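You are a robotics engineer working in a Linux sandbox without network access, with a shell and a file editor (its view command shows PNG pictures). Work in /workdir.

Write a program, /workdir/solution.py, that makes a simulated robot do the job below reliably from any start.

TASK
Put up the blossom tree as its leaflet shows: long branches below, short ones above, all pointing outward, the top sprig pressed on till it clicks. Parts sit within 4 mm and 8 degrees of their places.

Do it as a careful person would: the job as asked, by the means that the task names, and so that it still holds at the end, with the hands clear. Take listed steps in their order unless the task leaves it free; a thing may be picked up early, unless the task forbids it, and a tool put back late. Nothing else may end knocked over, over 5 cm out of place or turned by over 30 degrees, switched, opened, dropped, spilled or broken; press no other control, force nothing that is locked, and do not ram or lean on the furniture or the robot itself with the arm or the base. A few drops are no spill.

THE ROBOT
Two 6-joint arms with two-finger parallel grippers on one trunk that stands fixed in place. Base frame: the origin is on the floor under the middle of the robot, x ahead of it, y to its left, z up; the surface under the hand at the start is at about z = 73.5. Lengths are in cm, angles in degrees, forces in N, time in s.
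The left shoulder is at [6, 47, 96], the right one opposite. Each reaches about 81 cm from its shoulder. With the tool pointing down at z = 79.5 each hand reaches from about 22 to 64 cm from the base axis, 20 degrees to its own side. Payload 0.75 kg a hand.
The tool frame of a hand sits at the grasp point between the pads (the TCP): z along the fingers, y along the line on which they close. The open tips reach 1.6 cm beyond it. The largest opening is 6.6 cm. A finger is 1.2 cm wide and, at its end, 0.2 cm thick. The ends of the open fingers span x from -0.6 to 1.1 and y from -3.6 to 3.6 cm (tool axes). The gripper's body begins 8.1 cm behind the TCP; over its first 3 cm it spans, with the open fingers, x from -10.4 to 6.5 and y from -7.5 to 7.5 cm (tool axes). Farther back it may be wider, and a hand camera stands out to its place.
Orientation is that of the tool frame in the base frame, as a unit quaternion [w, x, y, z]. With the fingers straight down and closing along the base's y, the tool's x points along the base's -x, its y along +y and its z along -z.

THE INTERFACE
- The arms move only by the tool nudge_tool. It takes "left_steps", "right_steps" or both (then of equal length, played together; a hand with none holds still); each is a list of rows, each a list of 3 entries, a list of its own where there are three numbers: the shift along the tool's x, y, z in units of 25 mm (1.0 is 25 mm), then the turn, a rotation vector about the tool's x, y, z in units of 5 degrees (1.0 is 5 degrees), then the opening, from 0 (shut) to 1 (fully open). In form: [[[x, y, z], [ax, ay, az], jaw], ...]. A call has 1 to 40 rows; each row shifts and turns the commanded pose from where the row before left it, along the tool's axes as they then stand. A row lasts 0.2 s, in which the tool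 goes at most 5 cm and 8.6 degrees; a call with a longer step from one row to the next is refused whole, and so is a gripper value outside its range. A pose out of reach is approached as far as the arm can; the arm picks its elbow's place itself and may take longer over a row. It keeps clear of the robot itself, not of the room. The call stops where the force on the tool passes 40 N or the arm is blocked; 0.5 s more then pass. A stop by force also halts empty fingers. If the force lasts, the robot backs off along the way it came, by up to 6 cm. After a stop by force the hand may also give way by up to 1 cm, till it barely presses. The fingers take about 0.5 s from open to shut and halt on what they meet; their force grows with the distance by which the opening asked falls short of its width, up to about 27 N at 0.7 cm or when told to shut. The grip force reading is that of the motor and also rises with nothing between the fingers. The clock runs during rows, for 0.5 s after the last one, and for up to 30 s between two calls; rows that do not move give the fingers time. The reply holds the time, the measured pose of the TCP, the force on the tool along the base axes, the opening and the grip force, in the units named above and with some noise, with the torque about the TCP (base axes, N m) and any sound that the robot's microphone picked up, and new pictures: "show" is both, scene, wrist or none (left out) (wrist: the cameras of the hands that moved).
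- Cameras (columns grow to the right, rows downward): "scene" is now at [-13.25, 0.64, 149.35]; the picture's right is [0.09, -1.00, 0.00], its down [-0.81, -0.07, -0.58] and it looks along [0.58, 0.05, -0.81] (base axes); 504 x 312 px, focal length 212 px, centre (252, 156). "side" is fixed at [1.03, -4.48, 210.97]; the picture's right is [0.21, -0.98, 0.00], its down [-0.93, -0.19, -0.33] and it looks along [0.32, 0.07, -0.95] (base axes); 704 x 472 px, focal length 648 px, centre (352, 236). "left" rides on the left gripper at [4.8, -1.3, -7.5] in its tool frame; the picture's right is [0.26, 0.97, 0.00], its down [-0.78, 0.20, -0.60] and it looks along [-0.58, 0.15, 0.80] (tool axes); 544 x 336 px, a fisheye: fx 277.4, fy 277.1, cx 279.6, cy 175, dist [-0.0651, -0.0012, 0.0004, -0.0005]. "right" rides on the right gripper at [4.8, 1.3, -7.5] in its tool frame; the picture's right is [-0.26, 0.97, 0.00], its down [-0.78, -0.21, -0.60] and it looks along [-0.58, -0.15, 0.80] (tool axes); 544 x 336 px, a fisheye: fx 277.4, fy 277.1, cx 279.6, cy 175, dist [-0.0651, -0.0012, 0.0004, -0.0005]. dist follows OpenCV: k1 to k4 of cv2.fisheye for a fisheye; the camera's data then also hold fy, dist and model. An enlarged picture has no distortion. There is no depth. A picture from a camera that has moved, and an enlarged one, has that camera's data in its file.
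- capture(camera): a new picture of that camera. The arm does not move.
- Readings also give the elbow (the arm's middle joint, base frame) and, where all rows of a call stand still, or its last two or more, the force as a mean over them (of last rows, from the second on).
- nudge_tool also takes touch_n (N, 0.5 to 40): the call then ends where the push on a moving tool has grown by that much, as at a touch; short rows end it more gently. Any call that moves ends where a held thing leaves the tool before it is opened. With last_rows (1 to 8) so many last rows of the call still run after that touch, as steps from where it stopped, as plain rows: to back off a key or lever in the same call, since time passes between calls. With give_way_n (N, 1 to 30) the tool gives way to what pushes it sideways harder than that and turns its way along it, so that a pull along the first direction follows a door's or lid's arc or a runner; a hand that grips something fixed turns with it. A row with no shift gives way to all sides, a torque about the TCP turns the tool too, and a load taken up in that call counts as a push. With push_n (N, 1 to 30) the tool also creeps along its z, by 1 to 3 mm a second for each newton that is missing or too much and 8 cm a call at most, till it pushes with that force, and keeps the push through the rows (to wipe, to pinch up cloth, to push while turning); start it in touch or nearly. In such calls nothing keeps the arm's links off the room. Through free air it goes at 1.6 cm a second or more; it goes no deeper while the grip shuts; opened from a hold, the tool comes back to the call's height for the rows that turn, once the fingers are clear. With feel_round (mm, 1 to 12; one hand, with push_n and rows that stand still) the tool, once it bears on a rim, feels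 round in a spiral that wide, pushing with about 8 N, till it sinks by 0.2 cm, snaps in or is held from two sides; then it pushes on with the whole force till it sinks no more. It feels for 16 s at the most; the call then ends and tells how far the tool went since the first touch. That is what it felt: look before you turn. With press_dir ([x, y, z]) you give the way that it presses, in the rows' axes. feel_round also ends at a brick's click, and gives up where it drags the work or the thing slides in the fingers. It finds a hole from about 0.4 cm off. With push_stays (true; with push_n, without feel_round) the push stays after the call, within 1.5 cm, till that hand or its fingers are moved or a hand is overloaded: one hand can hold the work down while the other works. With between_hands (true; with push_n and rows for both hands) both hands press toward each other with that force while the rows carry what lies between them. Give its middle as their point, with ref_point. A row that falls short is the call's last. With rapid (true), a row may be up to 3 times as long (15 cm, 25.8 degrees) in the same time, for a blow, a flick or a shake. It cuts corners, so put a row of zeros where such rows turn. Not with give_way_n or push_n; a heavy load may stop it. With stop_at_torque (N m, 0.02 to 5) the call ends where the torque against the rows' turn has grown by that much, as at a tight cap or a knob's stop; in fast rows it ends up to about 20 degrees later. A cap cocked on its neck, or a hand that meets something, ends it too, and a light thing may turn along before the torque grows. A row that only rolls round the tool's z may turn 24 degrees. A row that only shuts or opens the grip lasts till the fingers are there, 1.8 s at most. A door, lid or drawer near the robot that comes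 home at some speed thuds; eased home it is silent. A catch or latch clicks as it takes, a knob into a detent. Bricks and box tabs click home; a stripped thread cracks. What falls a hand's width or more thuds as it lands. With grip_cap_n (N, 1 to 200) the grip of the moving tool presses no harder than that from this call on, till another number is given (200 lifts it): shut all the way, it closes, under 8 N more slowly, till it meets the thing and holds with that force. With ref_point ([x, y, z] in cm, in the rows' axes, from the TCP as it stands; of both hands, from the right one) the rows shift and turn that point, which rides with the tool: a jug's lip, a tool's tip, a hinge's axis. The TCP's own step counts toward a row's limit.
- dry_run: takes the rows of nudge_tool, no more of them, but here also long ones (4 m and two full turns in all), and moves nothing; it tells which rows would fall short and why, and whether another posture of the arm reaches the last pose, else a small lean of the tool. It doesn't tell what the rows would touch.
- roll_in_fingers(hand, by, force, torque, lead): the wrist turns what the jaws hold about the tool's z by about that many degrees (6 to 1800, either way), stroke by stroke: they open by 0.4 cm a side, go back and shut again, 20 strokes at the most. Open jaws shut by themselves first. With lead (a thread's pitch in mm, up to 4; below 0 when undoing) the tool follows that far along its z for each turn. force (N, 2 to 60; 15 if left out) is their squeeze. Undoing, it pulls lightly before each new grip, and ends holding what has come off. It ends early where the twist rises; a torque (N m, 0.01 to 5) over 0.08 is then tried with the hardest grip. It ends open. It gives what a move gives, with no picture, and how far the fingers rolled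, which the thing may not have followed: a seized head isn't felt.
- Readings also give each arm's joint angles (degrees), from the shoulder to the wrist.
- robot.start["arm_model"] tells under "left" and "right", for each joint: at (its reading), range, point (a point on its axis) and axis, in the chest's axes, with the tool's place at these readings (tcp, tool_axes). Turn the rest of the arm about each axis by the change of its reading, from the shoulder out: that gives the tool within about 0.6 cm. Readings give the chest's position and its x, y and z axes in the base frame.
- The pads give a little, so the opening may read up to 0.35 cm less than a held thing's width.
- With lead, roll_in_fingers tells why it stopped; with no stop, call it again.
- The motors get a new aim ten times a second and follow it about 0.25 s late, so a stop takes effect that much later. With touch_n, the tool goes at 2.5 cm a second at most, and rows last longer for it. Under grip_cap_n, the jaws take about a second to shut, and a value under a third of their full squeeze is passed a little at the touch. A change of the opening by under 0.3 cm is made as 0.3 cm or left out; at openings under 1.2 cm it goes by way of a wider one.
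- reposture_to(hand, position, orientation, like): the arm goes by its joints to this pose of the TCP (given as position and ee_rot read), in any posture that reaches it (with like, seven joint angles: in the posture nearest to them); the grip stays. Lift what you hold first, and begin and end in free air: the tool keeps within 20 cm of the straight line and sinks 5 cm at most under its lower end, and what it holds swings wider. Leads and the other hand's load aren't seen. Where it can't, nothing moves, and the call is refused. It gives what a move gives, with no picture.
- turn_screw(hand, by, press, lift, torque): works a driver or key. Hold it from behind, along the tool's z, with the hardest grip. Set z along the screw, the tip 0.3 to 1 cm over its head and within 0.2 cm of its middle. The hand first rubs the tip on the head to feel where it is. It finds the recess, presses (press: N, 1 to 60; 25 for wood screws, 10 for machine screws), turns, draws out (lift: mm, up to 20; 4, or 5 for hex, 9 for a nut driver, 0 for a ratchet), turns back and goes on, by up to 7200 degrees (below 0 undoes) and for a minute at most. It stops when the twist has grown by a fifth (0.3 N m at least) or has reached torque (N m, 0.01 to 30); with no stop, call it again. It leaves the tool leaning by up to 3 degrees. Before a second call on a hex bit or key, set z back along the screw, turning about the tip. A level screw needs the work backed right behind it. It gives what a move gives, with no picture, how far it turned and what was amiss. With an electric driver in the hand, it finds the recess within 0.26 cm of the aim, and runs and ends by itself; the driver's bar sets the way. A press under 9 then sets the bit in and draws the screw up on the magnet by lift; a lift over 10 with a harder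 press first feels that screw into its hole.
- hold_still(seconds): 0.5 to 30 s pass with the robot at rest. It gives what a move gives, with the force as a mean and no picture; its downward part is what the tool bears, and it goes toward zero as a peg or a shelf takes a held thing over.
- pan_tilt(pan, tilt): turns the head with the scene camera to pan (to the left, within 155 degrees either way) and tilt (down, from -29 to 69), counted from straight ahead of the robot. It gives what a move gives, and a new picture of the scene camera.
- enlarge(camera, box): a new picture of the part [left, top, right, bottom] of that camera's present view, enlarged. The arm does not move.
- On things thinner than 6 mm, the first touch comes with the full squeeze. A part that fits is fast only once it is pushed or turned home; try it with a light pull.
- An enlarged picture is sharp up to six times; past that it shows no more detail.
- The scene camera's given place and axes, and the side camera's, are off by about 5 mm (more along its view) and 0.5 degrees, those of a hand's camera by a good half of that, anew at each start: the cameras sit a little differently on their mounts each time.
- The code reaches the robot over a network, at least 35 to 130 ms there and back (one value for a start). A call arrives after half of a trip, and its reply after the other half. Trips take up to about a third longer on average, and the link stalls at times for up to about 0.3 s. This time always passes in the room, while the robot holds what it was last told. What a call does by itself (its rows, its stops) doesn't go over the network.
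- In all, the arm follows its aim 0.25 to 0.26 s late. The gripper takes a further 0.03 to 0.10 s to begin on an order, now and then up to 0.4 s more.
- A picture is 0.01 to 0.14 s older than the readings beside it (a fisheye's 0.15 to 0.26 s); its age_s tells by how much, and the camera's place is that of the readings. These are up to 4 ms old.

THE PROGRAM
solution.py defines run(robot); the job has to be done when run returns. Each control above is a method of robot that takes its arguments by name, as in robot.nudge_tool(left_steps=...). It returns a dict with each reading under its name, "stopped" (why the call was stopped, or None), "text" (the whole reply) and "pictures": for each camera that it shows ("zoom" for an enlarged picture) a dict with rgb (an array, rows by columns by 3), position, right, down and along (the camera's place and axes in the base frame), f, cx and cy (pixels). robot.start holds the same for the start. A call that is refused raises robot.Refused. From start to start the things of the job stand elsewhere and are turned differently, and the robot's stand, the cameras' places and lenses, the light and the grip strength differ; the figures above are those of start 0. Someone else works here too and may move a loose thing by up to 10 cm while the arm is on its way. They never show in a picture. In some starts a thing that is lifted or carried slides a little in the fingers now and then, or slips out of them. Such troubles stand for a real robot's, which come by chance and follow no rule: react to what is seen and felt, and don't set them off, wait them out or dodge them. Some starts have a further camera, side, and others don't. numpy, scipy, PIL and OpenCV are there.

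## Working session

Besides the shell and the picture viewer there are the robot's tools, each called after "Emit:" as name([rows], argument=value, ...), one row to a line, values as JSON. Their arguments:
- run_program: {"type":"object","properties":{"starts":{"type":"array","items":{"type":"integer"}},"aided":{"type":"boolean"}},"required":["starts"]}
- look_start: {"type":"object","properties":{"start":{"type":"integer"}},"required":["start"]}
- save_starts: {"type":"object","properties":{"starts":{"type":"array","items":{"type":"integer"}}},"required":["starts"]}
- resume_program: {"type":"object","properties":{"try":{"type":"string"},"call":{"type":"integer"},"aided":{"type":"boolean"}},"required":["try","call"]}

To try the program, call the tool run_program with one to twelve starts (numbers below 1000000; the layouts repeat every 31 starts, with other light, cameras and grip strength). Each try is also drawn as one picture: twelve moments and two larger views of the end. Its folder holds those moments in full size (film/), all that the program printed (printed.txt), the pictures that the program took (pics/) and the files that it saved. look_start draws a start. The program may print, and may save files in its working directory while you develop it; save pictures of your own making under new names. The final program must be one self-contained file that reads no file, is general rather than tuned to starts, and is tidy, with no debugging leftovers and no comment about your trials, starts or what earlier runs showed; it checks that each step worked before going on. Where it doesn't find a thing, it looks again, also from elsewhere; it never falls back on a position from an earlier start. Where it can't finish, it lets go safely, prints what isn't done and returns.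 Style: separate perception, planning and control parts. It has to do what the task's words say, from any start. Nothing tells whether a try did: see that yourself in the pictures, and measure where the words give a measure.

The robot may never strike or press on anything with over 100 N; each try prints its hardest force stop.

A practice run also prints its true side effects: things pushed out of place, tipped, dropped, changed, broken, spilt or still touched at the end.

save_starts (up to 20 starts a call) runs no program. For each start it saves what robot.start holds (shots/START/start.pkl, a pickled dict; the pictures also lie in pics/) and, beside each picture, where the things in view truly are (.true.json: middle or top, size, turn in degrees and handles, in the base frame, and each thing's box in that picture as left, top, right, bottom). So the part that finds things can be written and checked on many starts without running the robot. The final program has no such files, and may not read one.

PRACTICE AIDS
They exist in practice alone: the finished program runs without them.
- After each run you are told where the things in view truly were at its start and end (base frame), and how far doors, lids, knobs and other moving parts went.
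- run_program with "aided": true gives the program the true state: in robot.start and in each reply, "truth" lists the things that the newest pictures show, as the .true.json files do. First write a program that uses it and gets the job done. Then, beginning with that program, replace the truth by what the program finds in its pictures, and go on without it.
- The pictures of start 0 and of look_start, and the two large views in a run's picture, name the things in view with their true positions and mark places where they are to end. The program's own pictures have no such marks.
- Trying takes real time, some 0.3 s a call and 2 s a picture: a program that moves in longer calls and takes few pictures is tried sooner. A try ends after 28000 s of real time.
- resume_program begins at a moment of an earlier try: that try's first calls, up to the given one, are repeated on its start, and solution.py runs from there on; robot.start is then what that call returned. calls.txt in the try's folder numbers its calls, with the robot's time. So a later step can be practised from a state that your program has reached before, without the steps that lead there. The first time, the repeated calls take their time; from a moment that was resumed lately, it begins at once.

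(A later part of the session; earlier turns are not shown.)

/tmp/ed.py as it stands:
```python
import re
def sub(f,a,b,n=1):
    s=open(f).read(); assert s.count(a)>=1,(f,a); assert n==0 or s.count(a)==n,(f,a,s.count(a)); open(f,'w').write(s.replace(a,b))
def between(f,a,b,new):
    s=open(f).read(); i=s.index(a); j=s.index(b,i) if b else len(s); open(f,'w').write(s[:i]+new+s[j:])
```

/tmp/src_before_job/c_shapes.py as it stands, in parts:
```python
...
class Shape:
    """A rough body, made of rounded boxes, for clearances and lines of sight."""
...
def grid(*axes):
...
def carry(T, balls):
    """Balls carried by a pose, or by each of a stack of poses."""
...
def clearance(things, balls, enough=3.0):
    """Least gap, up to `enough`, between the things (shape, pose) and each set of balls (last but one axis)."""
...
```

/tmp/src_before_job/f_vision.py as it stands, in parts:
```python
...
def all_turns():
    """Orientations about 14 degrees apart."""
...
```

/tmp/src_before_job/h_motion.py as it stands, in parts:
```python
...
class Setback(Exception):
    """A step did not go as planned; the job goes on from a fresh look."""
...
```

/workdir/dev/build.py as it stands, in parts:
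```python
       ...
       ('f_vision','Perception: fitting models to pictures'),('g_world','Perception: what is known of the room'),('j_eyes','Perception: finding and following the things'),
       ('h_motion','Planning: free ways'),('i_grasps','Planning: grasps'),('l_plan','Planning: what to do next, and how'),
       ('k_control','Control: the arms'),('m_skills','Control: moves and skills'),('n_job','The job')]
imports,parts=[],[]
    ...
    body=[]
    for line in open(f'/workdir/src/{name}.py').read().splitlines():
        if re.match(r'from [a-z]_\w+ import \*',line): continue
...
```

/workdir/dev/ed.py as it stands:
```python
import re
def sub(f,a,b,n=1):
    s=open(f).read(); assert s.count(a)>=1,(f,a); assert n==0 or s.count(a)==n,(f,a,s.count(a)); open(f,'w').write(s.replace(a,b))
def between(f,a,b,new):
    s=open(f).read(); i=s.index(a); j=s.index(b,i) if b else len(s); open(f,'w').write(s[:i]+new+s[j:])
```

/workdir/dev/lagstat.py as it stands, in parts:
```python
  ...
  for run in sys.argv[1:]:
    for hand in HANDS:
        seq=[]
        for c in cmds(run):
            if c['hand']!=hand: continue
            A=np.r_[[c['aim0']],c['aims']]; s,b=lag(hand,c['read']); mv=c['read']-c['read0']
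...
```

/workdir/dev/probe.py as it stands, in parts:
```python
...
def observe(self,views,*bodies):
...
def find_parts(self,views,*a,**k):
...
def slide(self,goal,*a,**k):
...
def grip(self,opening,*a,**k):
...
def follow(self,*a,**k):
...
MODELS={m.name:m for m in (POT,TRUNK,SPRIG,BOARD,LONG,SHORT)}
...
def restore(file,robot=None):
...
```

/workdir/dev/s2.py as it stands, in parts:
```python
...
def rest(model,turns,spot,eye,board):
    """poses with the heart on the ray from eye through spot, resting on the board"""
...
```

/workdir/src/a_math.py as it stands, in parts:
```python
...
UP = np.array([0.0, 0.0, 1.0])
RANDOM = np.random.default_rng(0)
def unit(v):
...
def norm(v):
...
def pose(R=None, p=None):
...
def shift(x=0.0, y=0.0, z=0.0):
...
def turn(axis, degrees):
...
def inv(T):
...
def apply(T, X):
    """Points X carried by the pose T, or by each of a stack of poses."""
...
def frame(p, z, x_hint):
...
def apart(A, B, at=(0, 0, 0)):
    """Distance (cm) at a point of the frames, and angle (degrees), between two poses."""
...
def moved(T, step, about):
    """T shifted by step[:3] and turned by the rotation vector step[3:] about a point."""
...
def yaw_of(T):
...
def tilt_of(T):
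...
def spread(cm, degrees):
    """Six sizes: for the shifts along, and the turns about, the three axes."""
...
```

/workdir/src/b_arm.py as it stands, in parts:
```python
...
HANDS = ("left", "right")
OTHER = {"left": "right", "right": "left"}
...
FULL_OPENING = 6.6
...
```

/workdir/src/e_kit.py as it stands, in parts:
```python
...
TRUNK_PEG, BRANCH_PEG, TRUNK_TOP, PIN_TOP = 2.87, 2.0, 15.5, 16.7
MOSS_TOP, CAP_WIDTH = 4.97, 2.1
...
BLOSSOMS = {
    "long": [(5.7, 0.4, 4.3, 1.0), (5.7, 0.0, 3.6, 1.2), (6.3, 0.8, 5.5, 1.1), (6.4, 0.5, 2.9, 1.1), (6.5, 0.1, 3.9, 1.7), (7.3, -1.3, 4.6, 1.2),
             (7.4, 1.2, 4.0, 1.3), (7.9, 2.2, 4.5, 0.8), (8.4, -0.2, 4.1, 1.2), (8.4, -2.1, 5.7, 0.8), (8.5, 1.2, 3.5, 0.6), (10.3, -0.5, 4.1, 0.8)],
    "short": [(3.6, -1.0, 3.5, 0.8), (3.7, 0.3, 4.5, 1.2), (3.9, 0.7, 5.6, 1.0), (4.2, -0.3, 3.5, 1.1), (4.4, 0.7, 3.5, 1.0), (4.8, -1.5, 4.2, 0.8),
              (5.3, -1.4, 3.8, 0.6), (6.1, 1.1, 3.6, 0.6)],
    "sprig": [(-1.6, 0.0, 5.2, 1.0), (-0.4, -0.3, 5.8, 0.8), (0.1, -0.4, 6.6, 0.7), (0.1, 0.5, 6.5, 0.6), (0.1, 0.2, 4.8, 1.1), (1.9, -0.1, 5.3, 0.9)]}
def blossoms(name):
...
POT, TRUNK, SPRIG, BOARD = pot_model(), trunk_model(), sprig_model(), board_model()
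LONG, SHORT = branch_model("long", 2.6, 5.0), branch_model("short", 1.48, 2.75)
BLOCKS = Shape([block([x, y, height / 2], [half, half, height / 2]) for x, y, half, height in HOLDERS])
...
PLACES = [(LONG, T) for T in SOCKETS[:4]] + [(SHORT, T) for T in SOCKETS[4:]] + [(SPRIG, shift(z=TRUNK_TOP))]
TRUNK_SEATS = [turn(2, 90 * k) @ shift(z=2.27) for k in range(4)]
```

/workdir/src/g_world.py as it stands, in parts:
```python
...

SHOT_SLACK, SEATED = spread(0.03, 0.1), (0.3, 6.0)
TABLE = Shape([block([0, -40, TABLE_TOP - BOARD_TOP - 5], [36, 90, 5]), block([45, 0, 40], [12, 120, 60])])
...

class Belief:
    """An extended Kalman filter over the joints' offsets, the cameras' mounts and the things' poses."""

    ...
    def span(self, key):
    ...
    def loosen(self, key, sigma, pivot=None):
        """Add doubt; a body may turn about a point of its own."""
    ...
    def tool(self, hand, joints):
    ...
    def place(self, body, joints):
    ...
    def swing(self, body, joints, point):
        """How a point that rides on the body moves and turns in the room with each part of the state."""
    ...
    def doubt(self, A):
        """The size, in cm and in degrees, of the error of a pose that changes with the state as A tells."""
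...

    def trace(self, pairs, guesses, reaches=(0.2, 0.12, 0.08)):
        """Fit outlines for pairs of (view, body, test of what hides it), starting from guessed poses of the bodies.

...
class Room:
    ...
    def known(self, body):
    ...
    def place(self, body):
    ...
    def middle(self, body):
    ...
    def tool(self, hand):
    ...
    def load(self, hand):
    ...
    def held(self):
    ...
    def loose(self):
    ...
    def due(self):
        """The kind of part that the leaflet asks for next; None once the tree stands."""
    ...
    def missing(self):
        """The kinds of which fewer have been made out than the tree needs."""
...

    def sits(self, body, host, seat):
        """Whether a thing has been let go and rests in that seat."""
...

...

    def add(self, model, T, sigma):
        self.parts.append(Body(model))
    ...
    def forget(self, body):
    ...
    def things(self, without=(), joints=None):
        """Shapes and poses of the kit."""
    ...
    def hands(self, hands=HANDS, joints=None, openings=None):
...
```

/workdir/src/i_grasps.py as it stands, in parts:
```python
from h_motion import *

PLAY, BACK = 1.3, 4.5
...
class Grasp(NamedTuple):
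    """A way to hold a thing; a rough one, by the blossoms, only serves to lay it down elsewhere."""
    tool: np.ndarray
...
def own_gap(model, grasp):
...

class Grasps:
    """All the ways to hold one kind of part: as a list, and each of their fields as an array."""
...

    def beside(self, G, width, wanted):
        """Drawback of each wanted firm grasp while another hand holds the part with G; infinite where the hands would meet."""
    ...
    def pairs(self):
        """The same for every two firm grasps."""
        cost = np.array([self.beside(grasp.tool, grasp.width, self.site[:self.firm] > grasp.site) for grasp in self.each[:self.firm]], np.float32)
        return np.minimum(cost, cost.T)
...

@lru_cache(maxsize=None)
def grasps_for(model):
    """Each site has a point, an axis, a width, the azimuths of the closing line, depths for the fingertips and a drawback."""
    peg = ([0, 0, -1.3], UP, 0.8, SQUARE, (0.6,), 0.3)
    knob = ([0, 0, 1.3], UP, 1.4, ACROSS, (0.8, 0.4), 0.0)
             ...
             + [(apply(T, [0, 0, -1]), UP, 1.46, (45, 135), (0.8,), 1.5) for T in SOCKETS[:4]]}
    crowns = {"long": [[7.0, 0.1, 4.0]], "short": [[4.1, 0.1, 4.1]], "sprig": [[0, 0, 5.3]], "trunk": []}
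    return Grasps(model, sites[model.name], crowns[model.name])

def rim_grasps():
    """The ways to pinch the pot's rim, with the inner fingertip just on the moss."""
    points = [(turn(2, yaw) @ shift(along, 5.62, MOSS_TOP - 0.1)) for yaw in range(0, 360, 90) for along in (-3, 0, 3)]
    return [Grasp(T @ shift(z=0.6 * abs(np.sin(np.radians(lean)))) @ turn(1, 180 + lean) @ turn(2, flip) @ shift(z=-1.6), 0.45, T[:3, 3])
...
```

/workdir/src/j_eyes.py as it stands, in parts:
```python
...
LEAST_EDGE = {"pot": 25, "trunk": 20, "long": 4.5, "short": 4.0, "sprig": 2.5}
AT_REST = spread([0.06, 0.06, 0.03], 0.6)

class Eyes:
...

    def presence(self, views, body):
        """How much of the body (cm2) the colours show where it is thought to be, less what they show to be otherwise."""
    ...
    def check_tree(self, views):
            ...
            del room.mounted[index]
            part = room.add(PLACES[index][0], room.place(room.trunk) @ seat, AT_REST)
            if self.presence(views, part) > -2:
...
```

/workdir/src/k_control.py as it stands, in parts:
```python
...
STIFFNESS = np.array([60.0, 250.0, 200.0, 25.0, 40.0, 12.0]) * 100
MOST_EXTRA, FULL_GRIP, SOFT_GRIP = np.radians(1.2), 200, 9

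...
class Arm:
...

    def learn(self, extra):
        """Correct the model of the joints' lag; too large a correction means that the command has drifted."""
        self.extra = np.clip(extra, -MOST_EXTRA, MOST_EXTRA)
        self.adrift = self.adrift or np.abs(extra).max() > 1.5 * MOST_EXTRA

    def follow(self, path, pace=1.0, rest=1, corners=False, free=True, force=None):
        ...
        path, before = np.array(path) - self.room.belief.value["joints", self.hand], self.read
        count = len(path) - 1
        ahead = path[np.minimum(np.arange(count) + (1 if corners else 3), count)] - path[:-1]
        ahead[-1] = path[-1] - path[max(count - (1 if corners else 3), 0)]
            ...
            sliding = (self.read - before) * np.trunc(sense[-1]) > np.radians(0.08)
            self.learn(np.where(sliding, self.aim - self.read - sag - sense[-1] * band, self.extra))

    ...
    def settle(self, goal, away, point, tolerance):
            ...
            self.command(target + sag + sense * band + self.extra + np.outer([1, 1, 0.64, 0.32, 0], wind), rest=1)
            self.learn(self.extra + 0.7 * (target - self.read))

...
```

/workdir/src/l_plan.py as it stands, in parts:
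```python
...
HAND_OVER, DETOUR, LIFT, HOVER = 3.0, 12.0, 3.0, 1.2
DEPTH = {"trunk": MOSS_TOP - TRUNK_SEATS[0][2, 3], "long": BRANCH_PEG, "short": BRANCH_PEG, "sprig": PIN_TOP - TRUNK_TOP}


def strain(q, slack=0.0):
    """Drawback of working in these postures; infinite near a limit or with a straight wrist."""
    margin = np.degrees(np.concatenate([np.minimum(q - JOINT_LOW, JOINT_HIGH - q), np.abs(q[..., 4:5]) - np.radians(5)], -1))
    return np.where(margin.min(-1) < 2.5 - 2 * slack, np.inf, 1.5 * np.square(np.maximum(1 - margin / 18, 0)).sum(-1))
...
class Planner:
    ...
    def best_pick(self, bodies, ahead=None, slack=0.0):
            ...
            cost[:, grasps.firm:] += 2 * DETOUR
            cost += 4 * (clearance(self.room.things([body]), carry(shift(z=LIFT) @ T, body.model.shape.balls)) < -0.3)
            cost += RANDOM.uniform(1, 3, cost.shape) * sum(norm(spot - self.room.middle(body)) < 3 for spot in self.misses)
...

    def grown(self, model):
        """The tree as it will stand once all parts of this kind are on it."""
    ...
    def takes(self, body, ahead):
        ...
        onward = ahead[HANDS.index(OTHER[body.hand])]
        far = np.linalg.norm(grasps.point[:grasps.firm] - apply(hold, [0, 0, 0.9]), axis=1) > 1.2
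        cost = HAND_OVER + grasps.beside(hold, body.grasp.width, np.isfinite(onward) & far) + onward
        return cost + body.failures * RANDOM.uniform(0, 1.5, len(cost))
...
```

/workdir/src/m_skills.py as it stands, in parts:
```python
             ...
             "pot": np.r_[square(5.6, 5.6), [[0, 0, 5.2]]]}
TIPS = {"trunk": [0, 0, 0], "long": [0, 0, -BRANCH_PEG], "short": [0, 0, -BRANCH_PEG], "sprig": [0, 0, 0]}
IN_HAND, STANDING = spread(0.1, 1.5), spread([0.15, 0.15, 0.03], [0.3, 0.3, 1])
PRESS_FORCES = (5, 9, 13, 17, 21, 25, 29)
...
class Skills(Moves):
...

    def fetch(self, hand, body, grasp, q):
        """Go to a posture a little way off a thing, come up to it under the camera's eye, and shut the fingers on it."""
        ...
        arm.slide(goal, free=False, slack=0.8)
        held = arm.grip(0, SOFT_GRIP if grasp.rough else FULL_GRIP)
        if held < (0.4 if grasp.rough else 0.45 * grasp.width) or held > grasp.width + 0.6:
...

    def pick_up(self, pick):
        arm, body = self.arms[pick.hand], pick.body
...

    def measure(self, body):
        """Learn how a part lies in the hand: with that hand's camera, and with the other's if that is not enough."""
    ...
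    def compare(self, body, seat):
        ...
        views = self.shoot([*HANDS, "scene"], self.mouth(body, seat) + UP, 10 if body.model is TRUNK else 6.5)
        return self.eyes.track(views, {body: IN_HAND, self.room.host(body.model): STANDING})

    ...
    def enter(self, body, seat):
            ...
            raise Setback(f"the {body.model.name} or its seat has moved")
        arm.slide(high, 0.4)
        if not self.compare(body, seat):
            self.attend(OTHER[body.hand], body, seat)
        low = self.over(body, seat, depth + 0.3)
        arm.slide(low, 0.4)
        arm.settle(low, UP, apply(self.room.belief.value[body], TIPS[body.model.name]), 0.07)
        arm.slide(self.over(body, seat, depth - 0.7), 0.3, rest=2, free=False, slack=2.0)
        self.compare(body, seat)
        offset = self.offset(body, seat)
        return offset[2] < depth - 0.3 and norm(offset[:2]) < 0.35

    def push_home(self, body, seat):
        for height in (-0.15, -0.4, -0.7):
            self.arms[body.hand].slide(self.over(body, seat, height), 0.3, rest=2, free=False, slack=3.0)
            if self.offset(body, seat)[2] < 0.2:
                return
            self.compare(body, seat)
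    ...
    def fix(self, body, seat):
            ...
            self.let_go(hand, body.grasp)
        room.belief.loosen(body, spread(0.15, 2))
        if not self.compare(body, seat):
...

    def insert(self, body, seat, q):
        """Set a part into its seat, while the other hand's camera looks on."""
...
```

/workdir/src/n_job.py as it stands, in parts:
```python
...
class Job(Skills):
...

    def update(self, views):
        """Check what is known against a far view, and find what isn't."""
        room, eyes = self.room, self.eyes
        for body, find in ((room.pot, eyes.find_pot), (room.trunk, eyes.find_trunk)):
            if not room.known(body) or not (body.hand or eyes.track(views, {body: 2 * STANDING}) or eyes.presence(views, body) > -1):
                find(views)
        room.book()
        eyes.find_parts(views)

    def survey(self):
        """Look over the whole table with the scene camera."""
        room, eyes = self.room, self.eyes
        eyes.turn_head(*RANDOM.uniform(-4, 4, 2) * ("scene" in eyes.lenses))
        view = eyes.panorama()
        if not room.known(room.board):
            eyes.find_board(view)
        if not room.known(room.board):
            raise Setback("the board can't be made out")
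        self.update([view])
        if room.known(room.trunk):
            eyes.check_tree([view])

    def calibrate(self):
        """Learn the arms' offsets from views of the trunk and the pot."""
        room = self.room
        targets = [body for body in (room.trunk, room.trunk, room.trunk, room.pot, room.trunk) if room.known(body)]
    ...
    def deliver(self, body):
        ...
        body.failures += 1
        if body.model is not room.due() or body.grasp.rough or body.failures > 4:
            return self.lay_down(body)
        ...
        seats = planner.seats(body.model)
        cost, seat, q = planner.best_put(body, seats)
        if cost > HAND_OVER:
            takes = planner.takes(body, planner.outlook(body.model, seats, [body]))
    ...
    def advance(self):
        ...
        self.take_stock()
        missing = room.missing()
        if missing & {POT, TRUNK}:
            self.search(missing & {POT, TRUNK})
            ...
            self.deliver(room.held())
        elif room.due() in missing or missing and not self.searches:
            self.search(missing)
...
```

View /tmp/m.png

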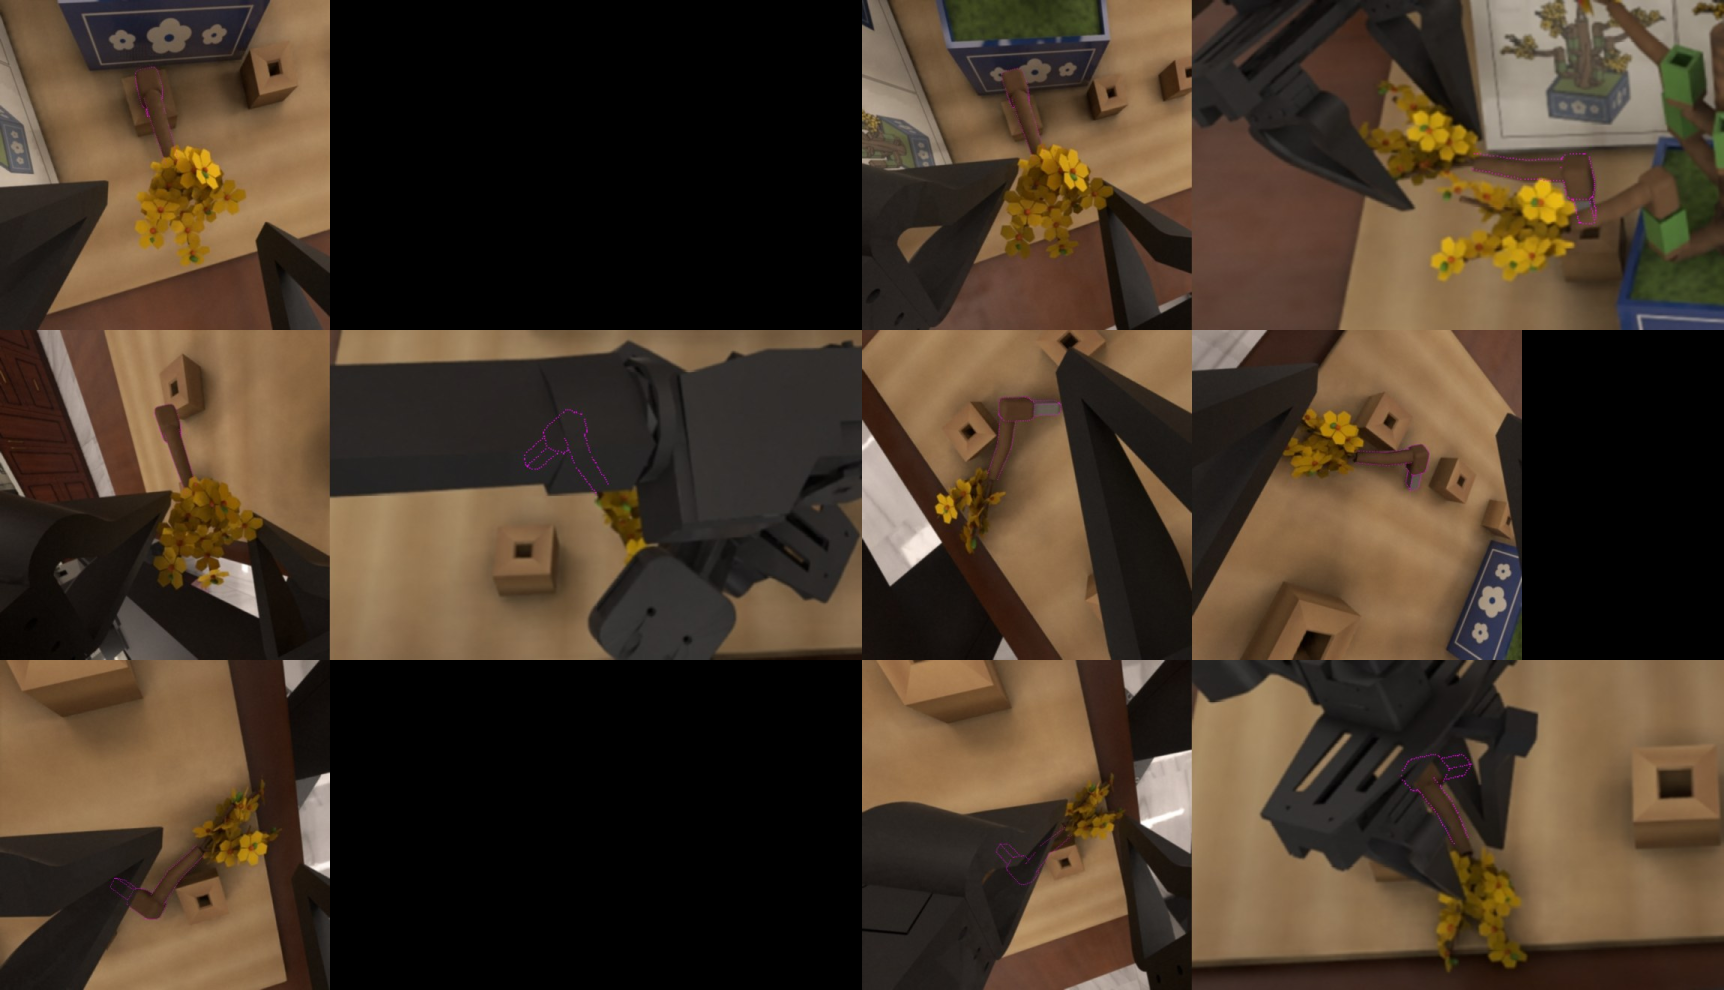

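```bash
cd /workdir; cat > dev/rest.py <<'EOF'
from probe import *
import glob
def gather():
    out={'long':[],'short':[],'sprig':[]}
    def add(name,T):
        if any(apart(T,U)[0]<.4 for U in out[name]): return
        out[name].append(T)
    for f in glob.glob('/workdir/runs/*/ck/*.pkl'):
        try: R=restore(f).room
        except Exception: continue
        for b in R.loose():
            if b.sure: add(b.model.name,inv(R.place(R.board))@R.place(b))
    for f in glob.glob('/workdir/dev/room*.pkl'):
        L,q=pickle.load(open(f,'rb'))
        for n,T in L[3:]: add(n,inv(L[0][1])@T)
    return out
if __name__=='__main__':
  out=gather()
  for n,Ts in out.items():
    m=MODELS[n]; print(n); B=Shape(blossoms(n)).balls; rows=[]
    for T in Ts:
        if tilt_of(T)<8 and n!='sprig': continue
        up=T[2,:3]; b=carry(T,B); rest=carry(T,np.array([x for x in m.shape.balls if not any(np.allclose(x,y) for y in B)]))
        rows.append((*up,T[2,3],(b[:,2]-b[:,3]).min(),(rest[:,2]-rest[:,3]).min(),apply(T,m.heart)[2]))
    rows=np.array(sorted(rows,key=lambda r:np.arctan2(r[1],r[2])))
    for r in rows: print('  up',r[:3],'z0 %.2f bloomgap %.2f restgap %.2f heart %.2f'%tuple(r[3:]))
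    print(m.heart)
EOF
dev/py dev/rest.py
```

```text
long
  up [-0.3  -0.78  0.55] z0 1.52 bloomgap -0.93 restgap 0.25 heart 1.52
  up [-0.24 -0.76  0.6 ] z0 1.52 bloomgap -0.21 restgap 0.16 heart 2.14
  up [-0.22 -0.77  0.6 ] z0 0.49 bloomgap -1.01 restgap -0.87 heart 1.34
  up [-0.24 -0.76  0.6 ] z0 0.63 bloomgap -1.02 restgap -0.73 heart 1.33
  up [-0.25 -0.76  0.6 ] z0 1.41 bloomgap -0.27 restgap 0.05 heart 2.07
  up [-0.48 -0.46  0.75] z0 1.63 bloomgap -1.03 restgap 0.04 heart 1.22
  up [-0.48 -0.46  0.75] z0 1.62 bloomgap -1.04 restgap 0.02 heart 1.22
  up [-0.48 -0.45  0.75] z0 1.68 bloomgap -0.94 restgap 0.08 heart 1.31
  up [-0.39 -0.28  0.88] z0 1.08 bloomgap -0.10 restgap -0.72 heart 1.93
  up [-0.38 -0.28  0.88] z0 0.92 bloomgap -0.23 restgap -0.89 heart 1.80
  up [-0.46 -0.05  0.89] z0 1.90 bloomgap 0.04 restgap 0.08 heart 2.33
  up [-0.38  0.65  0.65] z0 1.70 bloomgap -0.69 restgap 0.26 heart 1.81
  up [-0.26  0.77  0.58] z0 1.61 bloomgap 0.15 restgap 0.29 heart 2.32
  up [-0.25  0.78  0.57] z0 1.33 bloomgap -0.13 restgap 0.01 heart 2.04
  up [-0.3   0.79  0.53] z0 1.46 bloomgap -0.65 restgap 0.20 heart 1.67
  up [-0.3   0.8   0.53] z0 1.39 bloomgap -0.76 restgap 0.15 heart 1.56
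  up [0.02 0.98 0.21] z0 0.68 bloomgap -0.85 restgap -0.05 heart 1.82
  up [ 0.39  0.56 -0.73] z0 2.42 bloomgap -0.48 restgap 0.35 heart 2.20
[7.07 0.16 4.15]
short
  up [ 0.7  -0.14 -0.7 ] z0 2.32 bloomgap 0.01 restgap 0.35 heart 2.39
  up [ 0.21 -0.98  0.04] z0 0.68 bloomgap 0.05 restgap -0.09 heart 1.78
  up [ 0.16 -0.99  0.05] z0 -0.22 bloomgap -1.03 restgap -0.97 heart 0.69
  up [ 0.17 -0.98  0.05] z0 0.67 bloomgap -0.10 restgap -0.08 heart 1.63
  up [ 0.17 -0.98  0.05] z0 0.83 bloomgap 0.06 restgap 0.09 heart 1.79
  up [ 0.18 -0.98  0.05] z0 0.64 bloomgap -0.08 restgap -0.11 heart 1.65
  up [-0.48 -0.6   0.64] z0 2.39 bloomgap 0.50 restgap 0.97 heart 3.01
  up [-0.6   0.36  0.72] z0 1.77 bloomgap 0.24 restgap 0.22 heart 2.20
  up [-0.33  0.45  0.83] z0 1.85 bloomgap 2.03 restgap 0.13 heart 3.87
  up [0.27 0.96 0.03] z0 0.73 bloomgap -0.11 restgap -0.06 heart 1.94
  up [0.29 0.96 0.  ] z0 0.66 bloomgap -0.20 restgap -0.13 heart 1.84
  up [ 0.37  0.9  -0.25] z0 0.51 bloomgap -0.92 restgap -0.76 heart 1.01
  up [ 0.48  0.71 -0.51] z0 1.80 bloomgap 0.09 restgap 0.05 heart 1.71
  up [ 0.58  0.64 -0.51] z0 1.05 bloomgap -0.10 restgap -0.70 heart 1.40
  up [ 0.46  0.67 -0.58] z0 1.31 bloomgap -0.70 restgap -0.55 heart 0.87
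  up [ 0.45  0.67 -0.59] z0 2.12 bloomgap 0.00 restgap 0.24 heart 1.57
  up [ 0.46  0.66 -0.59] z0 2.29 bloomgap 0.19 restgap 0.41 heart 1.75
  up [ 0.45  0.66 -0.6 ] z0 1.93 bloomgap -0.20 restgap 0.05 heart 1.36
  up [ 0.45  0.66 -0.6 ] z0 2.29 bloomgap 0.13 restgap 0.41 heart 1.70
  up [ 0.45  0.66 -0.6 ] z0 2.16 bloomgap 0.02 restgap 0.28 heart 1.58
  up [ 0.45  0.66 -0.6 ] z0 2.06 bloomgap -0.07 restgap 0.18 heart 1.49
  up [ 0.46  0.66 -0.6 ] z0 2.15 bloomgap 0.06 restgap 0.27 heart 1.61
  up [ 0.45  0.66 -0.6 ] z0 2.08 bloomgap -0.06 restgap 0.19 heart 1.50
  up [ 0.45  0.66 -0.6 ] z0 1.02 bloomgap -1.13 restgap -0.87 heart 0.43
  up [ 0.45  0.66 -0.6 ] z0 1.13 bloomgap -1.02 restgap -0.75 heart 0.54
  up [ 0.33  0.65 -0.69] z0 2.14 bloomgap -0.96 restgap 0.15 heart 0.69
  up [ 0.45  0.44 -0.77] z0 2.33 bloomgap -0.92 restgap 0.20 heart 1.05
[ 4.24 -0.04  4.12]
sprig
  up [ 0.69 -0.73 -0.04] z0 1.08 bloomgap -1.20 restgap -0.03 heart 0.87
  up [-0.05 -1.   -0.04] z0 1.28 bloomgap -0.23 restgap 0.16 heart 1.06
  up [-0.19 -0.98 -0.04] z0 1.21 bloomgap -0.30 restgap 0.08 heart 1.00
  up [-0.09 -1.   -0.03] z0 1.14 bloomgap -0.31 restgap 0.03 heart 0.99
  up [ 0.09  1.   -0.03] z0 1.14 bloomgap -0.18 restgap 0.03 heart 0.95
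  up [ 0.05  1.   -0.04] z0 1.30 bloomgap -0.04 restgap 0.18 heart 1.09
  up [ 0.03  1.   -0.04] z0 1.13 bloomgap -0.21 restgap 0.01 heart 0.92
  up [ 0.04  1.   -0.04] z0 1.01 bloomgap -0.32 restgap -0.10 heart 0.80
  up [ 0.13  0.99 -0.04] z0 1.27 bloomgap -0.13 restgap 0.16 heart 1.06
  up [ 0.43  0.9  -0.04] z0 1.04 bloomgap -0.84 restgap -0.07 heart 0.83
  up [-0.01  1.   -0.05] z0 1.20 bloomgap -0.20 restgap 0.07 heart 0.94
  up [-0.21  0.95 -0.24] z0 1.56 bloomgap -1.11 restgap 0.08 heart 0.26
[-0.02 -0.01  5.45]
```

```bash
cd /workdir; cp -r src /tmp/src_v1; cat > /tmp/e.py <<'EOF'
from ed import *
E,W,J,K,L,M,N,G,H=['/workdir/src/'+n+'.py' for n in ('e_kit','g_world','j_eyes','k_control','l_plan','m_skills','n_job','i_grasps','h_motion')]
# kit
sub(E,"TRUNK_SEATS = [turn(2, 90 * k) @ shift(z=2.27) for k in range(4)]",
"""TRUNK_SEATS = [turn(2, 90 * k) @ shift(z=2.27) for k in range(4)]
DEPTH = {"trunk": MOSS_TOP - TRUNK_SEATS[0][2, 3], "long": BRANCH_PEG, "short": BRANCH_PEG, "sprig": PIN_TOP - TRUNK_TOP}
TIPS = {"trunk": [0, 0, 0], "long": [0, 0, -BRANCH_PEG], "short": [0, 0, -BRANCH_PEG], "sprig": [0, 0, 0]}""")
between(L,'DEPTH = {"trunk"','\n\ndef strain','')
between(M,'TIPS = {','IN_HAND,','')
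# world
sub(W,"SHOT_SLACK, SEATED = spread(0.03, 0.1), (0.3, 6.0)","SHOT_SLACK, HOME = spread(0.03, 0.1), 0.25")
sub(W,'''class Belief:''','''class Lodging(NamedTuple):
    """A seat that a thing has entered, and how far the thing still stands out of it."""
    index: int
    seat: np.ndarray
    height: float


class Belief:''')
sub(W,'''    def trace(self, pairs''','''    def tie(self, body, host, seat, sigma):
        """Set a body on a seat of its host, so that it shares the host's doubt."""
        self.value[body], F = self.value[host] @ seat, np.eye(len(self.cov))
        F[self.span(body)] = self.swing(host, None, apply(self.value[body], body.model.shape.middle))
        self.cov = F @ self.cov @ F.T
        self.loosen(body, sigma, np.zeros(3))

    def trace(self, pairs''')
between(W,"    def sits(self","    def add(self",'''    def free_seats(self, model):
        """The seats, by number, that are open to this kind of part, in its host's frame."""
        if model is TRUNK:
            return {} if self.planted else dict(enumerate(TRUNK_SEATS))
        return {index: seat for index, (kind, seat) in enumerate(PLACES) if self.planted and kind is model and index not in self.mounted}

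    def lodging(self, body):
        """The free seat in which a thing has been let go, if any."""
        host = self.host(body.model)
        if body.hand is None and self.known(body) and self.known(host):
            T = inv(self.place(host)) @ self.place(body)
            for index, seat in self.free_seats(body.model).items():
                seat = seat @ turn(2, yaw_of(T) * (body.model is SPRIG))
                offset = apply(inv(seat), T[:3, 3])
                if norm(offset[:2]) < 0.5 and -0.6 < offset[2] < DEPTH[body.model.name] and apart(T, seat)[1] < 15:
                    return Lodging(index, seat, offset[2])
        return None

    def book(self):
        """Count the things as done that are known to be home in their seats."""
        for body in [self.trunk] + [part for part in self.parts if part.sure]:
            at = self.lodging(body)
            if at and at.height < HOME and body is self.trunk:
                self.planted = True
            elif at and at.height < HOME and (self.clicked or body.model is not SPRIG):
                self.mounted[at.index] = at.seat
                self.forget(body)

    def plugged(self, body):
        """Whether a thing's peg stands in a hole: of a holder, of the pot or of the trunk."""
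        hosts = [(BLOCKS, self.place(self.board))] + self.things([body, "mounted", *self.parts])
        return clearance(hosts, np.r_[apply(self.place(body), TIPS[body.model.name] + UP), 0][None]) < -0.2

''')
# eyes
sub(J,"AT_REST = spread([0.06, 0.06, 0.03], 0.6)","STANDING, IN_SEAT = spread([0.15, 0.15, 0.03], [0.3, 0.3, 1]), spread([0.04, 0.04, 0.4], 1.5)")
sub(J,"room.place(room.trunk) @ seat, AT_REST)","room.place(room.trunk) @ seat, IN_SEAT)")
sub(M,"IN_HAND, STANDING = spread(0.1, 1.5), spread([0.15, 0.15, 0.03], [0.3, 0.3, 1])","IN_HAND = spread(0.1, 1.5)")
sub(J,'''    def presence(self''','''    def track_in_seat(self, views, body, seat):
        """Observe a part that has been let go in a seat, where only its height is in doubt; True if it was seen there."""
        host = self.room.host(body.model)
        if not self.track(views, {host: STANDING}):
            return False
        self.room.belief.tie(body, host, seat, IN_SEAT)
        return bool(self.observe(views, body))

    def presence(self''')
# control
sub(K,"MOST_EXTRA, FULL_GRIP, SOFT_GRIP = np.radians(1.2), 200, 9","MOST_EXTRA, FULL_GRIP, LIGHT_GRIP, CROWN_GRIP = np.radians(1.2), 200, 8, 11")
sub(K,'''    def learn(self, extra):''','''    def learn(self, extra, gain):''')
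sub(K,"        self.extra = np.clip(extra, -MOST_EXTRA, MOST_EXTRA)\n","        self.extra = np.clip(self.extra + gain * np.clip(extra - self.extra, -MOST_EXTRA, MOST_EXTRA), -MOST_EXTRA, MOST_EXTRA)\n")
sub(K,"        count = len(path) - 1\n","        count, self.extra = len(path) - 1, self.extra * (not corners)\n")
sub(K,"sense[-1] * band, self.extra))","sense[-1] * band, self.extra), 0.4 if corners else 0.7)")
sub(K,"self.learn(self.extra + 0.7 * (target - self.read))","self.learn(self.extra + target - self.read, 0.7)")
EOF
dev/py /tmp/e.py; cat > /tmp/b.py <<'EOF'
from probe import *
import i_grasps
g=grasps_for(SPRIG); print(g.firm,len(g.each))
t=time.time(); c=np.array([g.beside(x.tool,x.width,np.ones(g.firm,bool)) for x in g.each[:g.firm:7]]); print(np.isfinite(c).mean(),np.isfinite(c).any(1).mean(),np.percentile(c.min(1),[10,50,70]),time.time()-t)
for n in (LONG,SHORT): g=grasps_for(n); print(n.name,[(s,(g.site==s).sum()) for s in np.unique(g.site)])
EOF
sed -i 's/SOFT_GRIP/CROWN_GRIP/' src/m_skills.py; dev/py /tmp/b.py
```

```text
906 1564
0.02131091866191204 0.7076923076923077 [0.02 0.64 1.2 ] 2.6593878269195557
long [(np.int64(0), np.int64(76)), (np.int64(1), np.int64(72)), (np.int64(2), np.int64(236)), (np.int64(3), np.int64(294)), (np.int64(5), np.int64(16)), (np.int64(7), np.int64(56)), (np.int64(9), np.int64(30)), (np.int64(11), np.int64(12))]
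short [(np.int64(0), np.int64(76)), (np.int64(1), np.int64(74)), (np.int64(2), np.int64(440)), (np.int64(4), np.int64(112)), (np.int64(5), np.int64(8)), (np.int64(6), np.int64(112)), (np.int64(8), np.int64(30)), (np.int64(9), np.int64(22)), (np.int64(10), np.int64(106))]
```

```bash
cd /workdir; cat > /tmp/e.py <<'EOF'
from ed import *
E,W,J,K,L,M,N,G,H=['/workdir/src/'+n+'.py' for n in ('e_kit','g_world','j_eyes','k_control','l_plan','m_skills','n_job','i_grasps','h_motion')]
sub(G,'"""A way to hold a thing; a rough one, by the blossoms, only serves to lay it down elsewhere."""','"""A way to hold a thing; a rough one, by the blossoms, only serves to fetch it from a tight spot."""')
between(G,"class Grasps:","    def beside(",'''def firm_grasps(sites):
    """Each site has a point, an axis, a width, the azimuths of the closing line, depths for the fingertips and a drawback."""
    for site, (point, axis, width, azimuths, depths, drawback) in enumerate(sites):
        for azimuth, lean, depth in grid(azimuths, range(0, 360, 15), depths):
            G = frame(point, axis, [1, 0.01, 0.01]) @ turn(2, azimuth) @ turn(1, lean) @ shift(z=depth - 1.6)
            yield Grasp(G, width, np.array(point, float), site, drawback + 0.8 * (depths[0] - depth))


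def crown_grasps(model):
    """Grasps on the blossoms in which both fingers meet them well inside their pads, and nearly opposite each other."""
    balls = np.array(BLOSSOMS.get(model.name, []))
    for turns, depth in ((T, depth) for T in all_turns()[::4] for depth in (1.2, 2.4) if len(balls)):
        G = pose(turns[:3, :3], model.heart) @ shift(z=depth - 1.6)
        x, y, z, radius = carry(inv(G), balls).T
        inside = np.minimum(1.6 - z, 0.6 + 0.35 * (1.6 - z) - np.abs(x))
        extents = [side * y + np.sqrt(np.maximum(radius ** 2 - np.minimum(inside, 0) ** 2, 0)) - 9 * (inside < -radius) for side in (1, -1)]
        (i, j), (upper, lower) = np.argmax(extents, 1), np.max(extents, 1)
        skew = np.hypot(x[i] - x[j], z[i] - z[j]) / max(upper + lower, 0.1)
        if min(inside[i], inside[j]) > 0.35 and skew < 0.3 and upper + lower < FULL_OPENING - 0.5:
            G = G @ shift(y=(upper - lower) / 2)
            yield Grasp(G, min(np.ceil(upper + lower - 0.3) + 0.3, FULL_OPENING - PLAY), apply(G, [0, 0, 1.6 - depth]), -1,
                        9 + 15 * skew - 3 * min(inside[i], inside[j], 1), True)


class Grasps:
    """All the ways to hold one kind of part: as a list, the firm ones first, and each of their fields as an array."""

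    def __init__(self, model, sites):
        self.model, self.each = model, []
        for grasp in (*firm_grasps(sites), *crown_grasps(model)):
            gap = own_gap(model, grasp)
            if gap > 0.1:
                self.each += [grasp._replace(tool=grasp.tool @ turn(2, flip), cost=grasp.cost + 2 * max(0.45 - gap, 0)) for flip in (0, 180)]
        self.tool, self.width, self.point, self.site, self.cost, self.rough = (np.array(column) for column in zip(*self.each))
        self.firm = (~self.rough).sum()

    def apart_from(self, point):
        """Which firm grasps hold the part elsewhere; the sprig's cap is wide enough for two hands."""
        return (np.linalg.norm(self.point[:self.firm] - point, axis=1) > 1.2) | (self.model is SPRIG)

''')
between(G,"        cost = np.array([self.beside(grasp.tool","@lru_cache",'''        later = np.arange(self.firm) > np.arange(self.firm)[:, None]
        cost = np.array([self.beside(grasp.tool, grasp.width, self.apart_from(grasp.point) & own) for grasp, own in zip(self.each, later)], np.float32)
        return np.minimum(cost, cost.T)


''')
sub(G,'''    """Each site has a point, an axis, a width, the azimuths of the closing line, depths for the fingertips and a drawback."""
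    peg =''','''    peg =''')
between(G,'    crowns = {"long"','\n\ndef rim_grasps','    return Grasps(model, sites[model.name])\n')
sub(L,'''        far = np.linalg.norm(grasps.point[:grasps.firm] - apply(hold, [0, 0, 0.9]), axis=1) > 1.2
        cost = HAND_OVER + grasps.beside(hold, body.grasp.width, np.isfinite(onward) & far) + onward''',
'''        cost = HAND_OVER + grasps.beside(hold, body.grasp.width, np.isfinite(onward) & grasps.apart_from(apply(hold, [0, 0, 0.9]))) + onward''')
EOF
dev/py /tmp/e.py; cat > /tmp/b.py <<'EOF'
from probe import *
for n in (LONG,SHORT,SPRIG,TRUNK):
    t=time.time(); g=grasps_for(n); r=g.rough; print(n.name,g.firm,r.sum(),dict(zip(*np.unique(g.width[r].round(1),return_counts=True))),f'{time.time()-t:.1f}s',end=' '); g.pairs; print(f'{time.time()-t:.1f}s',np.isfinite(g.pairs).any(1).mean())
    if r.any():
        y=g.tool[r][::2,:3,1]; y=y*np.sign(y[:,1:2]); z=g.tool[r][::2,:3,2]; c=g.cost[r][::2]
        for k in np.argsort(c)[::len(c)//8]: print('   close',y[k],'along',z[k],'w',g.width[r][::2][k].round(1),'cost %.1f'%c[k])
EOF
dev/py /tmp/b.py | sed 's/np.float64//g; s/np.int64//g'
```

```text
long 678 738 {(5.3): (738)} 0.2s 4.4s 0.9528023598820059
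   close [-0.17  0.56  0.81] along [ 0.6   0.71 -0.36] w 5.3 cost 7.1
   close [ 0.07  0.08 -0.99] along [-0.76  0.65 -0.  ] w 5.3 cost 8.0
   close [0.15 0.99 0.08] along [ 0.47  0.   -0.89] w 5.3 cost 8.7
   close [ 0.16  0.97 -0.18] along [ 0.85 -0.23 -0.47] w 5.3 cost 9.2
   close [-0.05  1.    0.01] along [-0.7  -0.03 -0.72] w 5.3 cost 9.7
   close [0.25 0.71 0.65] along [-0.04 -0.67  0.74] w 5.3 cost 10.2
   close [ 0.84  0.43 -0.32] along [ 0.51 -0.82  0.24] w 5.3 cost 10.8
   close [-0.09  0.75 -0.65] along [-0.91 -0.33 -0.25] w 5.3 cost 11.3
   close [ 0.62  0.51 -0.59] along [-0.21  0.84  0.49] w 5.3 cost 12.1
short 590 1400 {(4.3): (552), (5.3): (848)} 0.3s 1.9s 0.8169491525423729
   close [ 0.9   0.28 -0.33] along [ 0.33 -0.94  0.11] w 5.3 cost 6.2
   close [ 0.84  0.43 -0.32] along [ 0.51 -0.82  0.24] w 5.3 cost 8.1
   close [-0.39  0.21  0.9 ] along [ 0.26  0.96 -0.1 ] w 5.3 cost 8.8
   close [ 0.41  0.84 -0.35] along [ 0.75 -0.53 -0.39] w 5.3 cost 9.1
   close [ 0.12  0.99 -0.09] along [-0.79  0.15  0.59] w 4.3 cost 9.7
   close [-0.14  0.25 -0.96] along [-0.36  0.89  0.29] w 4.3 cost 10.0
   close [ 0.99  0.04 -0.09] along [-0.03 -0.72 -0.7 ] w 5.3 cost 10.5
   close [-0.6   0.42  0.68] along [ 0.    0.85 -0.52] w 5.3 cost 11.1
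   close [ 0.92  0.37 -0.16] along [-0.21  0.08 -0.98] w 5.3 cost 12.2
sprig 906 456 {(3.3): (12), (4.3): (40), (5.3): (404)} 0.2s 9.2s 0.7461368653421634
   close [-0.99  0.11 -0.07] along [ 0.13  0.94 -0.31] w 5.3 cost 6.9
   close [-0.99  0.15  0.04] along [-0.15 -0.86 -0.49] w 5.3 cost 8.2
   close [0.97 0.22 0.08] along [-0.09  0.67 -0.74] w 5.3 cost 8.8
   close [-0.96  0.27  0.08] along [ 0.26  0.96 -0.1 ] w 5.3 cost 9.4
   close [0.95 0.29 0.08] along [ 0.07 -0.48  0.88] w 5.3 cost 10.1
   close [0.95 0.31 0.02] along [ 0.07 -0.16 -0.99] w 5.3 cost 10.4
   close [0.91 0.19 0.37] along [-0.23 -0.52  0.82] w 5.3 cost 10.8
   close [ 0.17  0.74 -0.65] along [-0.92 -0.12 -0.38] w 4.3 cost 11.4
   close [0.9  0.27 0.34] along [ 0.24  0.32 -0.92] w 5.3 cost 12.2
trunk 496 0 {} 0.1s 0.9s 1.0
```

```bash
cd /workdir; for r in 018_start0 018_start17; do grep -A22 "insert sprig" runs/$r/log.txt | grep -vE "obs|park|retreat|stand" | cut -c1-140; done; grep -h "!!" runs/018_start*/log.txt | grep -o "heard.*" | sort | uniq -c
```

```text
[429 727s] insert sprig  [ 57  51  45 -57  62  79]
[435 745s]  offset [ 0.24 -0.08  2.16] [ 0.4 -0.4  0.6] F [0.3, -1.5, 1.8]
[435 745s]  enter sprig 
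[439 747s]   offset [ 0.06 -0.2   1.91] [0.3 0.4 0.6] F [8.9, -12.5, -1.0]
[444 757s]   settle 0.26 0.3d -> 0.13 0.1d in 4
[448 759s]   offset [-0.07 -0.01  0.59] [-0.6  0.2  0.2] F [-0.2, -0.5, 2.5]
[448 759s]  fix sprig 
[450 763s]   press -5.0 F [3.9, -8.1, 2.7] [53.65  0.14 94.17]
[451 764s]   !! nudge_tool None heard: snap
[451 764s]   press -9.0 F [-1.7, 3.7, 10.1] [53.67  0.17 94.05]
[457 769s]   offset [ 0.01  0.01 -0.01] [ 0.1 -0.1  1.1] F None
[459 780s] survey
[630 1081s] insert sprig  [ 52  25  94 -76  28  92]
[635 1090s]  offset [0.12 0.19 2.1 ] [ 0.6 -0.1  1.1] F [-3.6, 3.8, 1.5]
[635 1090s]  enter sprig 
[639 1092s]   offset [-0.19  0.07  1.74] [-0.1 -0.2  0.3] F [0.5, -0.5, 3.7]
[642 1097s]   settle 0.09 0.4d -> 0.06 0.4d in 2
[646 1099s]   offset [-0.05  0.04  0.56] [-0.1 -0.2  0.2] F [-0.3, -1.3, 1.6]
[646 1099s]  fix sprig 
[648 1103s]   press -5.0 F [-1.6, 1.2, 0.1] [49.58  6.52 93.82]
[649 1104s]   !! nudge_tool None heard: snap
[649 1104s]   press -9.0 F [2.1, -0.9, 10.5] [49.54  6.59 93.69]
[655 1109s]   offset [ 0.  0. -0.] [ 0.2 -0.2  0.5] F None
[657 1121s] survey
      3 heard: snap
```

```bash
cd /workdir; cat > /tmp/e.py <<'EOF'
from ed import *
E,W,J,K,L,M,N,G,H=['/workdir/src/'+n+'.py' for n in ('e_kit','g_world','j_eyes','k_control','l_plan','m_skills','n_job','i_grasps','h_motion')]
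between(G,"            G = G @ shift(y=(upper - lower) / 2)","class Grasps:",'''            G = G @ shift(y=(upper - lower) / 2)
            yield Grasp(G, FULL_OPENING - PLAY, apply(G, [0, 0, 1.6 - depth]), -1, 9 + 25 * skew - 4 * min(inside[i], inside[j], 1), True)


''')
between(W,"    def plugged(self","    def add(self",'''    def plugged(self, body):
        """Whether a thing's peg stands in a hole: of a holder, of the pot or of the trunk."""
        hosts = [(BLOCKS, self.place(self.board))] + self.things([body, "mounted", *self.parts])
        peg = apply(self.place(body), TIPS[body.model.name] + np.outer([0, 1], UP))
        return clearance(hosts, np.c_[peg, [0, 0]]) < -0.1

''')
sub(M,"    def fetch(self, hand, body, grasp, q):","    def fetch(self, hand, body, grasp, q, force=FULL_GRIP):")
sub(M,"arm.grip(0, CROWN_GRIP if grasp.rough else FULL_GRIP)","arm.grip(0, CROWN_GRIP if grasp.rough else force)")
between(M,"    def pick_up(self","    def measure(self",'''    def squeeze(self, body):
        self.arms[body.hand].grip(0, CROWN_GRIP if body.grasp.rough else FULL_GRIP)

    def draw_out(self, body):
        """Ease a lightly held peg out of its hole, tipping the part down on the side where it is held so that it can't wedge."""
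        room, hand, name = self.room, body.hand, body.model.name
        arm, start, lever = self.arms[hand], room.place(body), np.cross(UP, body.grasp.point)
        lean = moved(np.eye(4), np.r_[0, 0, 0, unit(lever) * min(norm(lever), 3) * EASING], TIPS[name] + UP)
        try:
            for height in np.linspace(1, DEPTH[name] + 1.4, 3):
                arm.slide(start @ shift(z=height) @ lean @ inv(room.belief.value[body]), 0.3, free=False, slack=1.3)
            self.squeeze(body)
            self.measure(body)
            if room.plugged(body):
                raise Setback(f"the {name} sticks in its hole")
        except Setback:
            if room.plugged(body):
                arm.follow([arm.q, arm.q], free=False)
                body.sure = False
                self.let_go(hand, body.grasp)
            raise

    def pick_up(self, pick):
        arm, body, plugged = self.arms[pick.hand], pick.body, self.room.plugged(pick.body)
        self.planner.misses.append(self.room.middle(body))
        body.sure = False
        self.fetch(pick.hand, body, pick.grasp, pick.posture, LIGHT_GRIP if plugged else FULL_GRIP)
        if plugged:
            self.draw_out(body)
        else:
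            arm.slide(shift(z=LIFT) @ arm.tool, 0.8, rest=2, free=False, slack=1.5)
            self.measure(body)
        self.planner.misses.pop()

''')
sub(M,"IN_HAND = spread(0.1, 1.5)","IN_HAND, EASING = spread(0.1, 1.5), np.radians(1.4)")
sub(M,'''        return self.eyes.track(views, {body: IN_HAND, self.room.host(body.model): STANDING})''',
'''        if body.hand is None:
            return self.eyes.track_in_seat(views, body, seat)
        return self.eyes.track(views, {body: IN_HAND, self.room.host(body.model): STANDING})''')
between(M,"        room.belief.loosen(body, spread(0.15, 2))","    def insert(self",'''        if not self.compare(body, seat):
            self.attend(OTHER[hand], body, seat)
        body.sure = True
        room.book()
        if room.lodging(body):
            raise Setback(f"the {body.model.name} is not home yet")

    def push_in(self, pick):
        """Grip a part that stands out of its seat, and bring it home."""
        seat = self.room.lodging(pick.body).seat
        pick.body.sure = False
        self.fetch(pick.hand, pick.body, pick.grasp, pick.posture)
        self.fix(pick.body, seat)

''')
sub(M,'''        arm.slide(low, 0.4)
''','''        arm.slide(low, 0.4, slack=2.0)
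''')
sub(M,"        arm.slide(high, 0.4)\n","        arm.slide(high, 0.4, slack=2.0)\n")
# job
sub(N,'''        for hand in HANDS:
            if self.emptied(hand):
                room.forget(room.load(hand))
''','''        if load := room.held():
            self.squeeze(load)
            load.sure = False
            if self.emptied(load.hand):
                room.forget(load)
''')
between(N,"    def update(self","    def calibrate(self",'''    def update(self, views):
        """Find, in a far view, what isn't known."""
        room, eyes = self.room, self.eyes
        for body, find in ((room.pot, eyes.find_pot), (room.trunk, eyes.find_trunk)):
            if not room.known(body):
                find(views)
        room.book()
        eyes.find_parts(views)

    def survey(self):
        """Look over the whole table with the scene camera, and check what is known against it."""
        room, eyes = self.room, self.eyes
        eyes.turn_head(*RANDOM.uniform(-4, 4, 2) * ("scene" in eyes.lenses))
        views = [eyes.panorama()]
        eyes.find_board(views[0])
        if not room.known(room.board):
            raise Setback("the board can't be made out")
        for body in (room.pot, room.trunk):
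            if room.known(body) and not (body.hand or eyes.track(views, {body: 2 * STANDING}) or eyes.presence(views, body) > -1):
                room.forget(body)
        self.update(views)
        if room.known(room.trunk):
            eyes.check_tree(views)

''')
sub(N,'''        if body.model is not room.due() or body.grasp.rough or body.failures > 4:''','''        if body.model is not room.due() or body.failures > 4:''')
sub(N,"        cost, seat, q = planner.best_put(body, seats)\n","        cost, seat, q = (np.inf, None, None) if body.grasp.rough else planner.best_put(body, seats)\n")
sub(N,'''        elif room.due() in missing or''','''        elif lodged:
            self.push_in(self.planner.firm_pick(lodged[0]))
        elif room.due() in missing or''')
sub(N,"        missing = room.missing()\n","        missing, lodged = room.missing(), [body for body in [room.trunk] + room.parts if body.sure and room.lodging(body)]\n")
sub(L,'''    def grown(self''','''    def firm_pick(self, body):
        pick = self.best_pick([body], 0.0, 1.0)
        if not pick.body or pick.grasp.rough:
            raise Setback(f"the {body.model.name} can't be got at")
        return pick

    def grown(self''')
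sub(L,'''            cost += 4 * (clearance''','''            cost += self.room.plugged(body) * 0.4 * np.linalg.norm(grasps.point[:, :2], axis=1)
            cost += 4 * (clearance''')
EOF
dev/py /tmp/e.py; ls shots/4/pics
```

```text
000_left.json
000_left.png
000_left.true.json
000_right.json
000_right.png
000_right.true.json
000_scene.json
000_scene.png
000_scene.true.json
000_side.json
000_side.png
000_side.true.json
```

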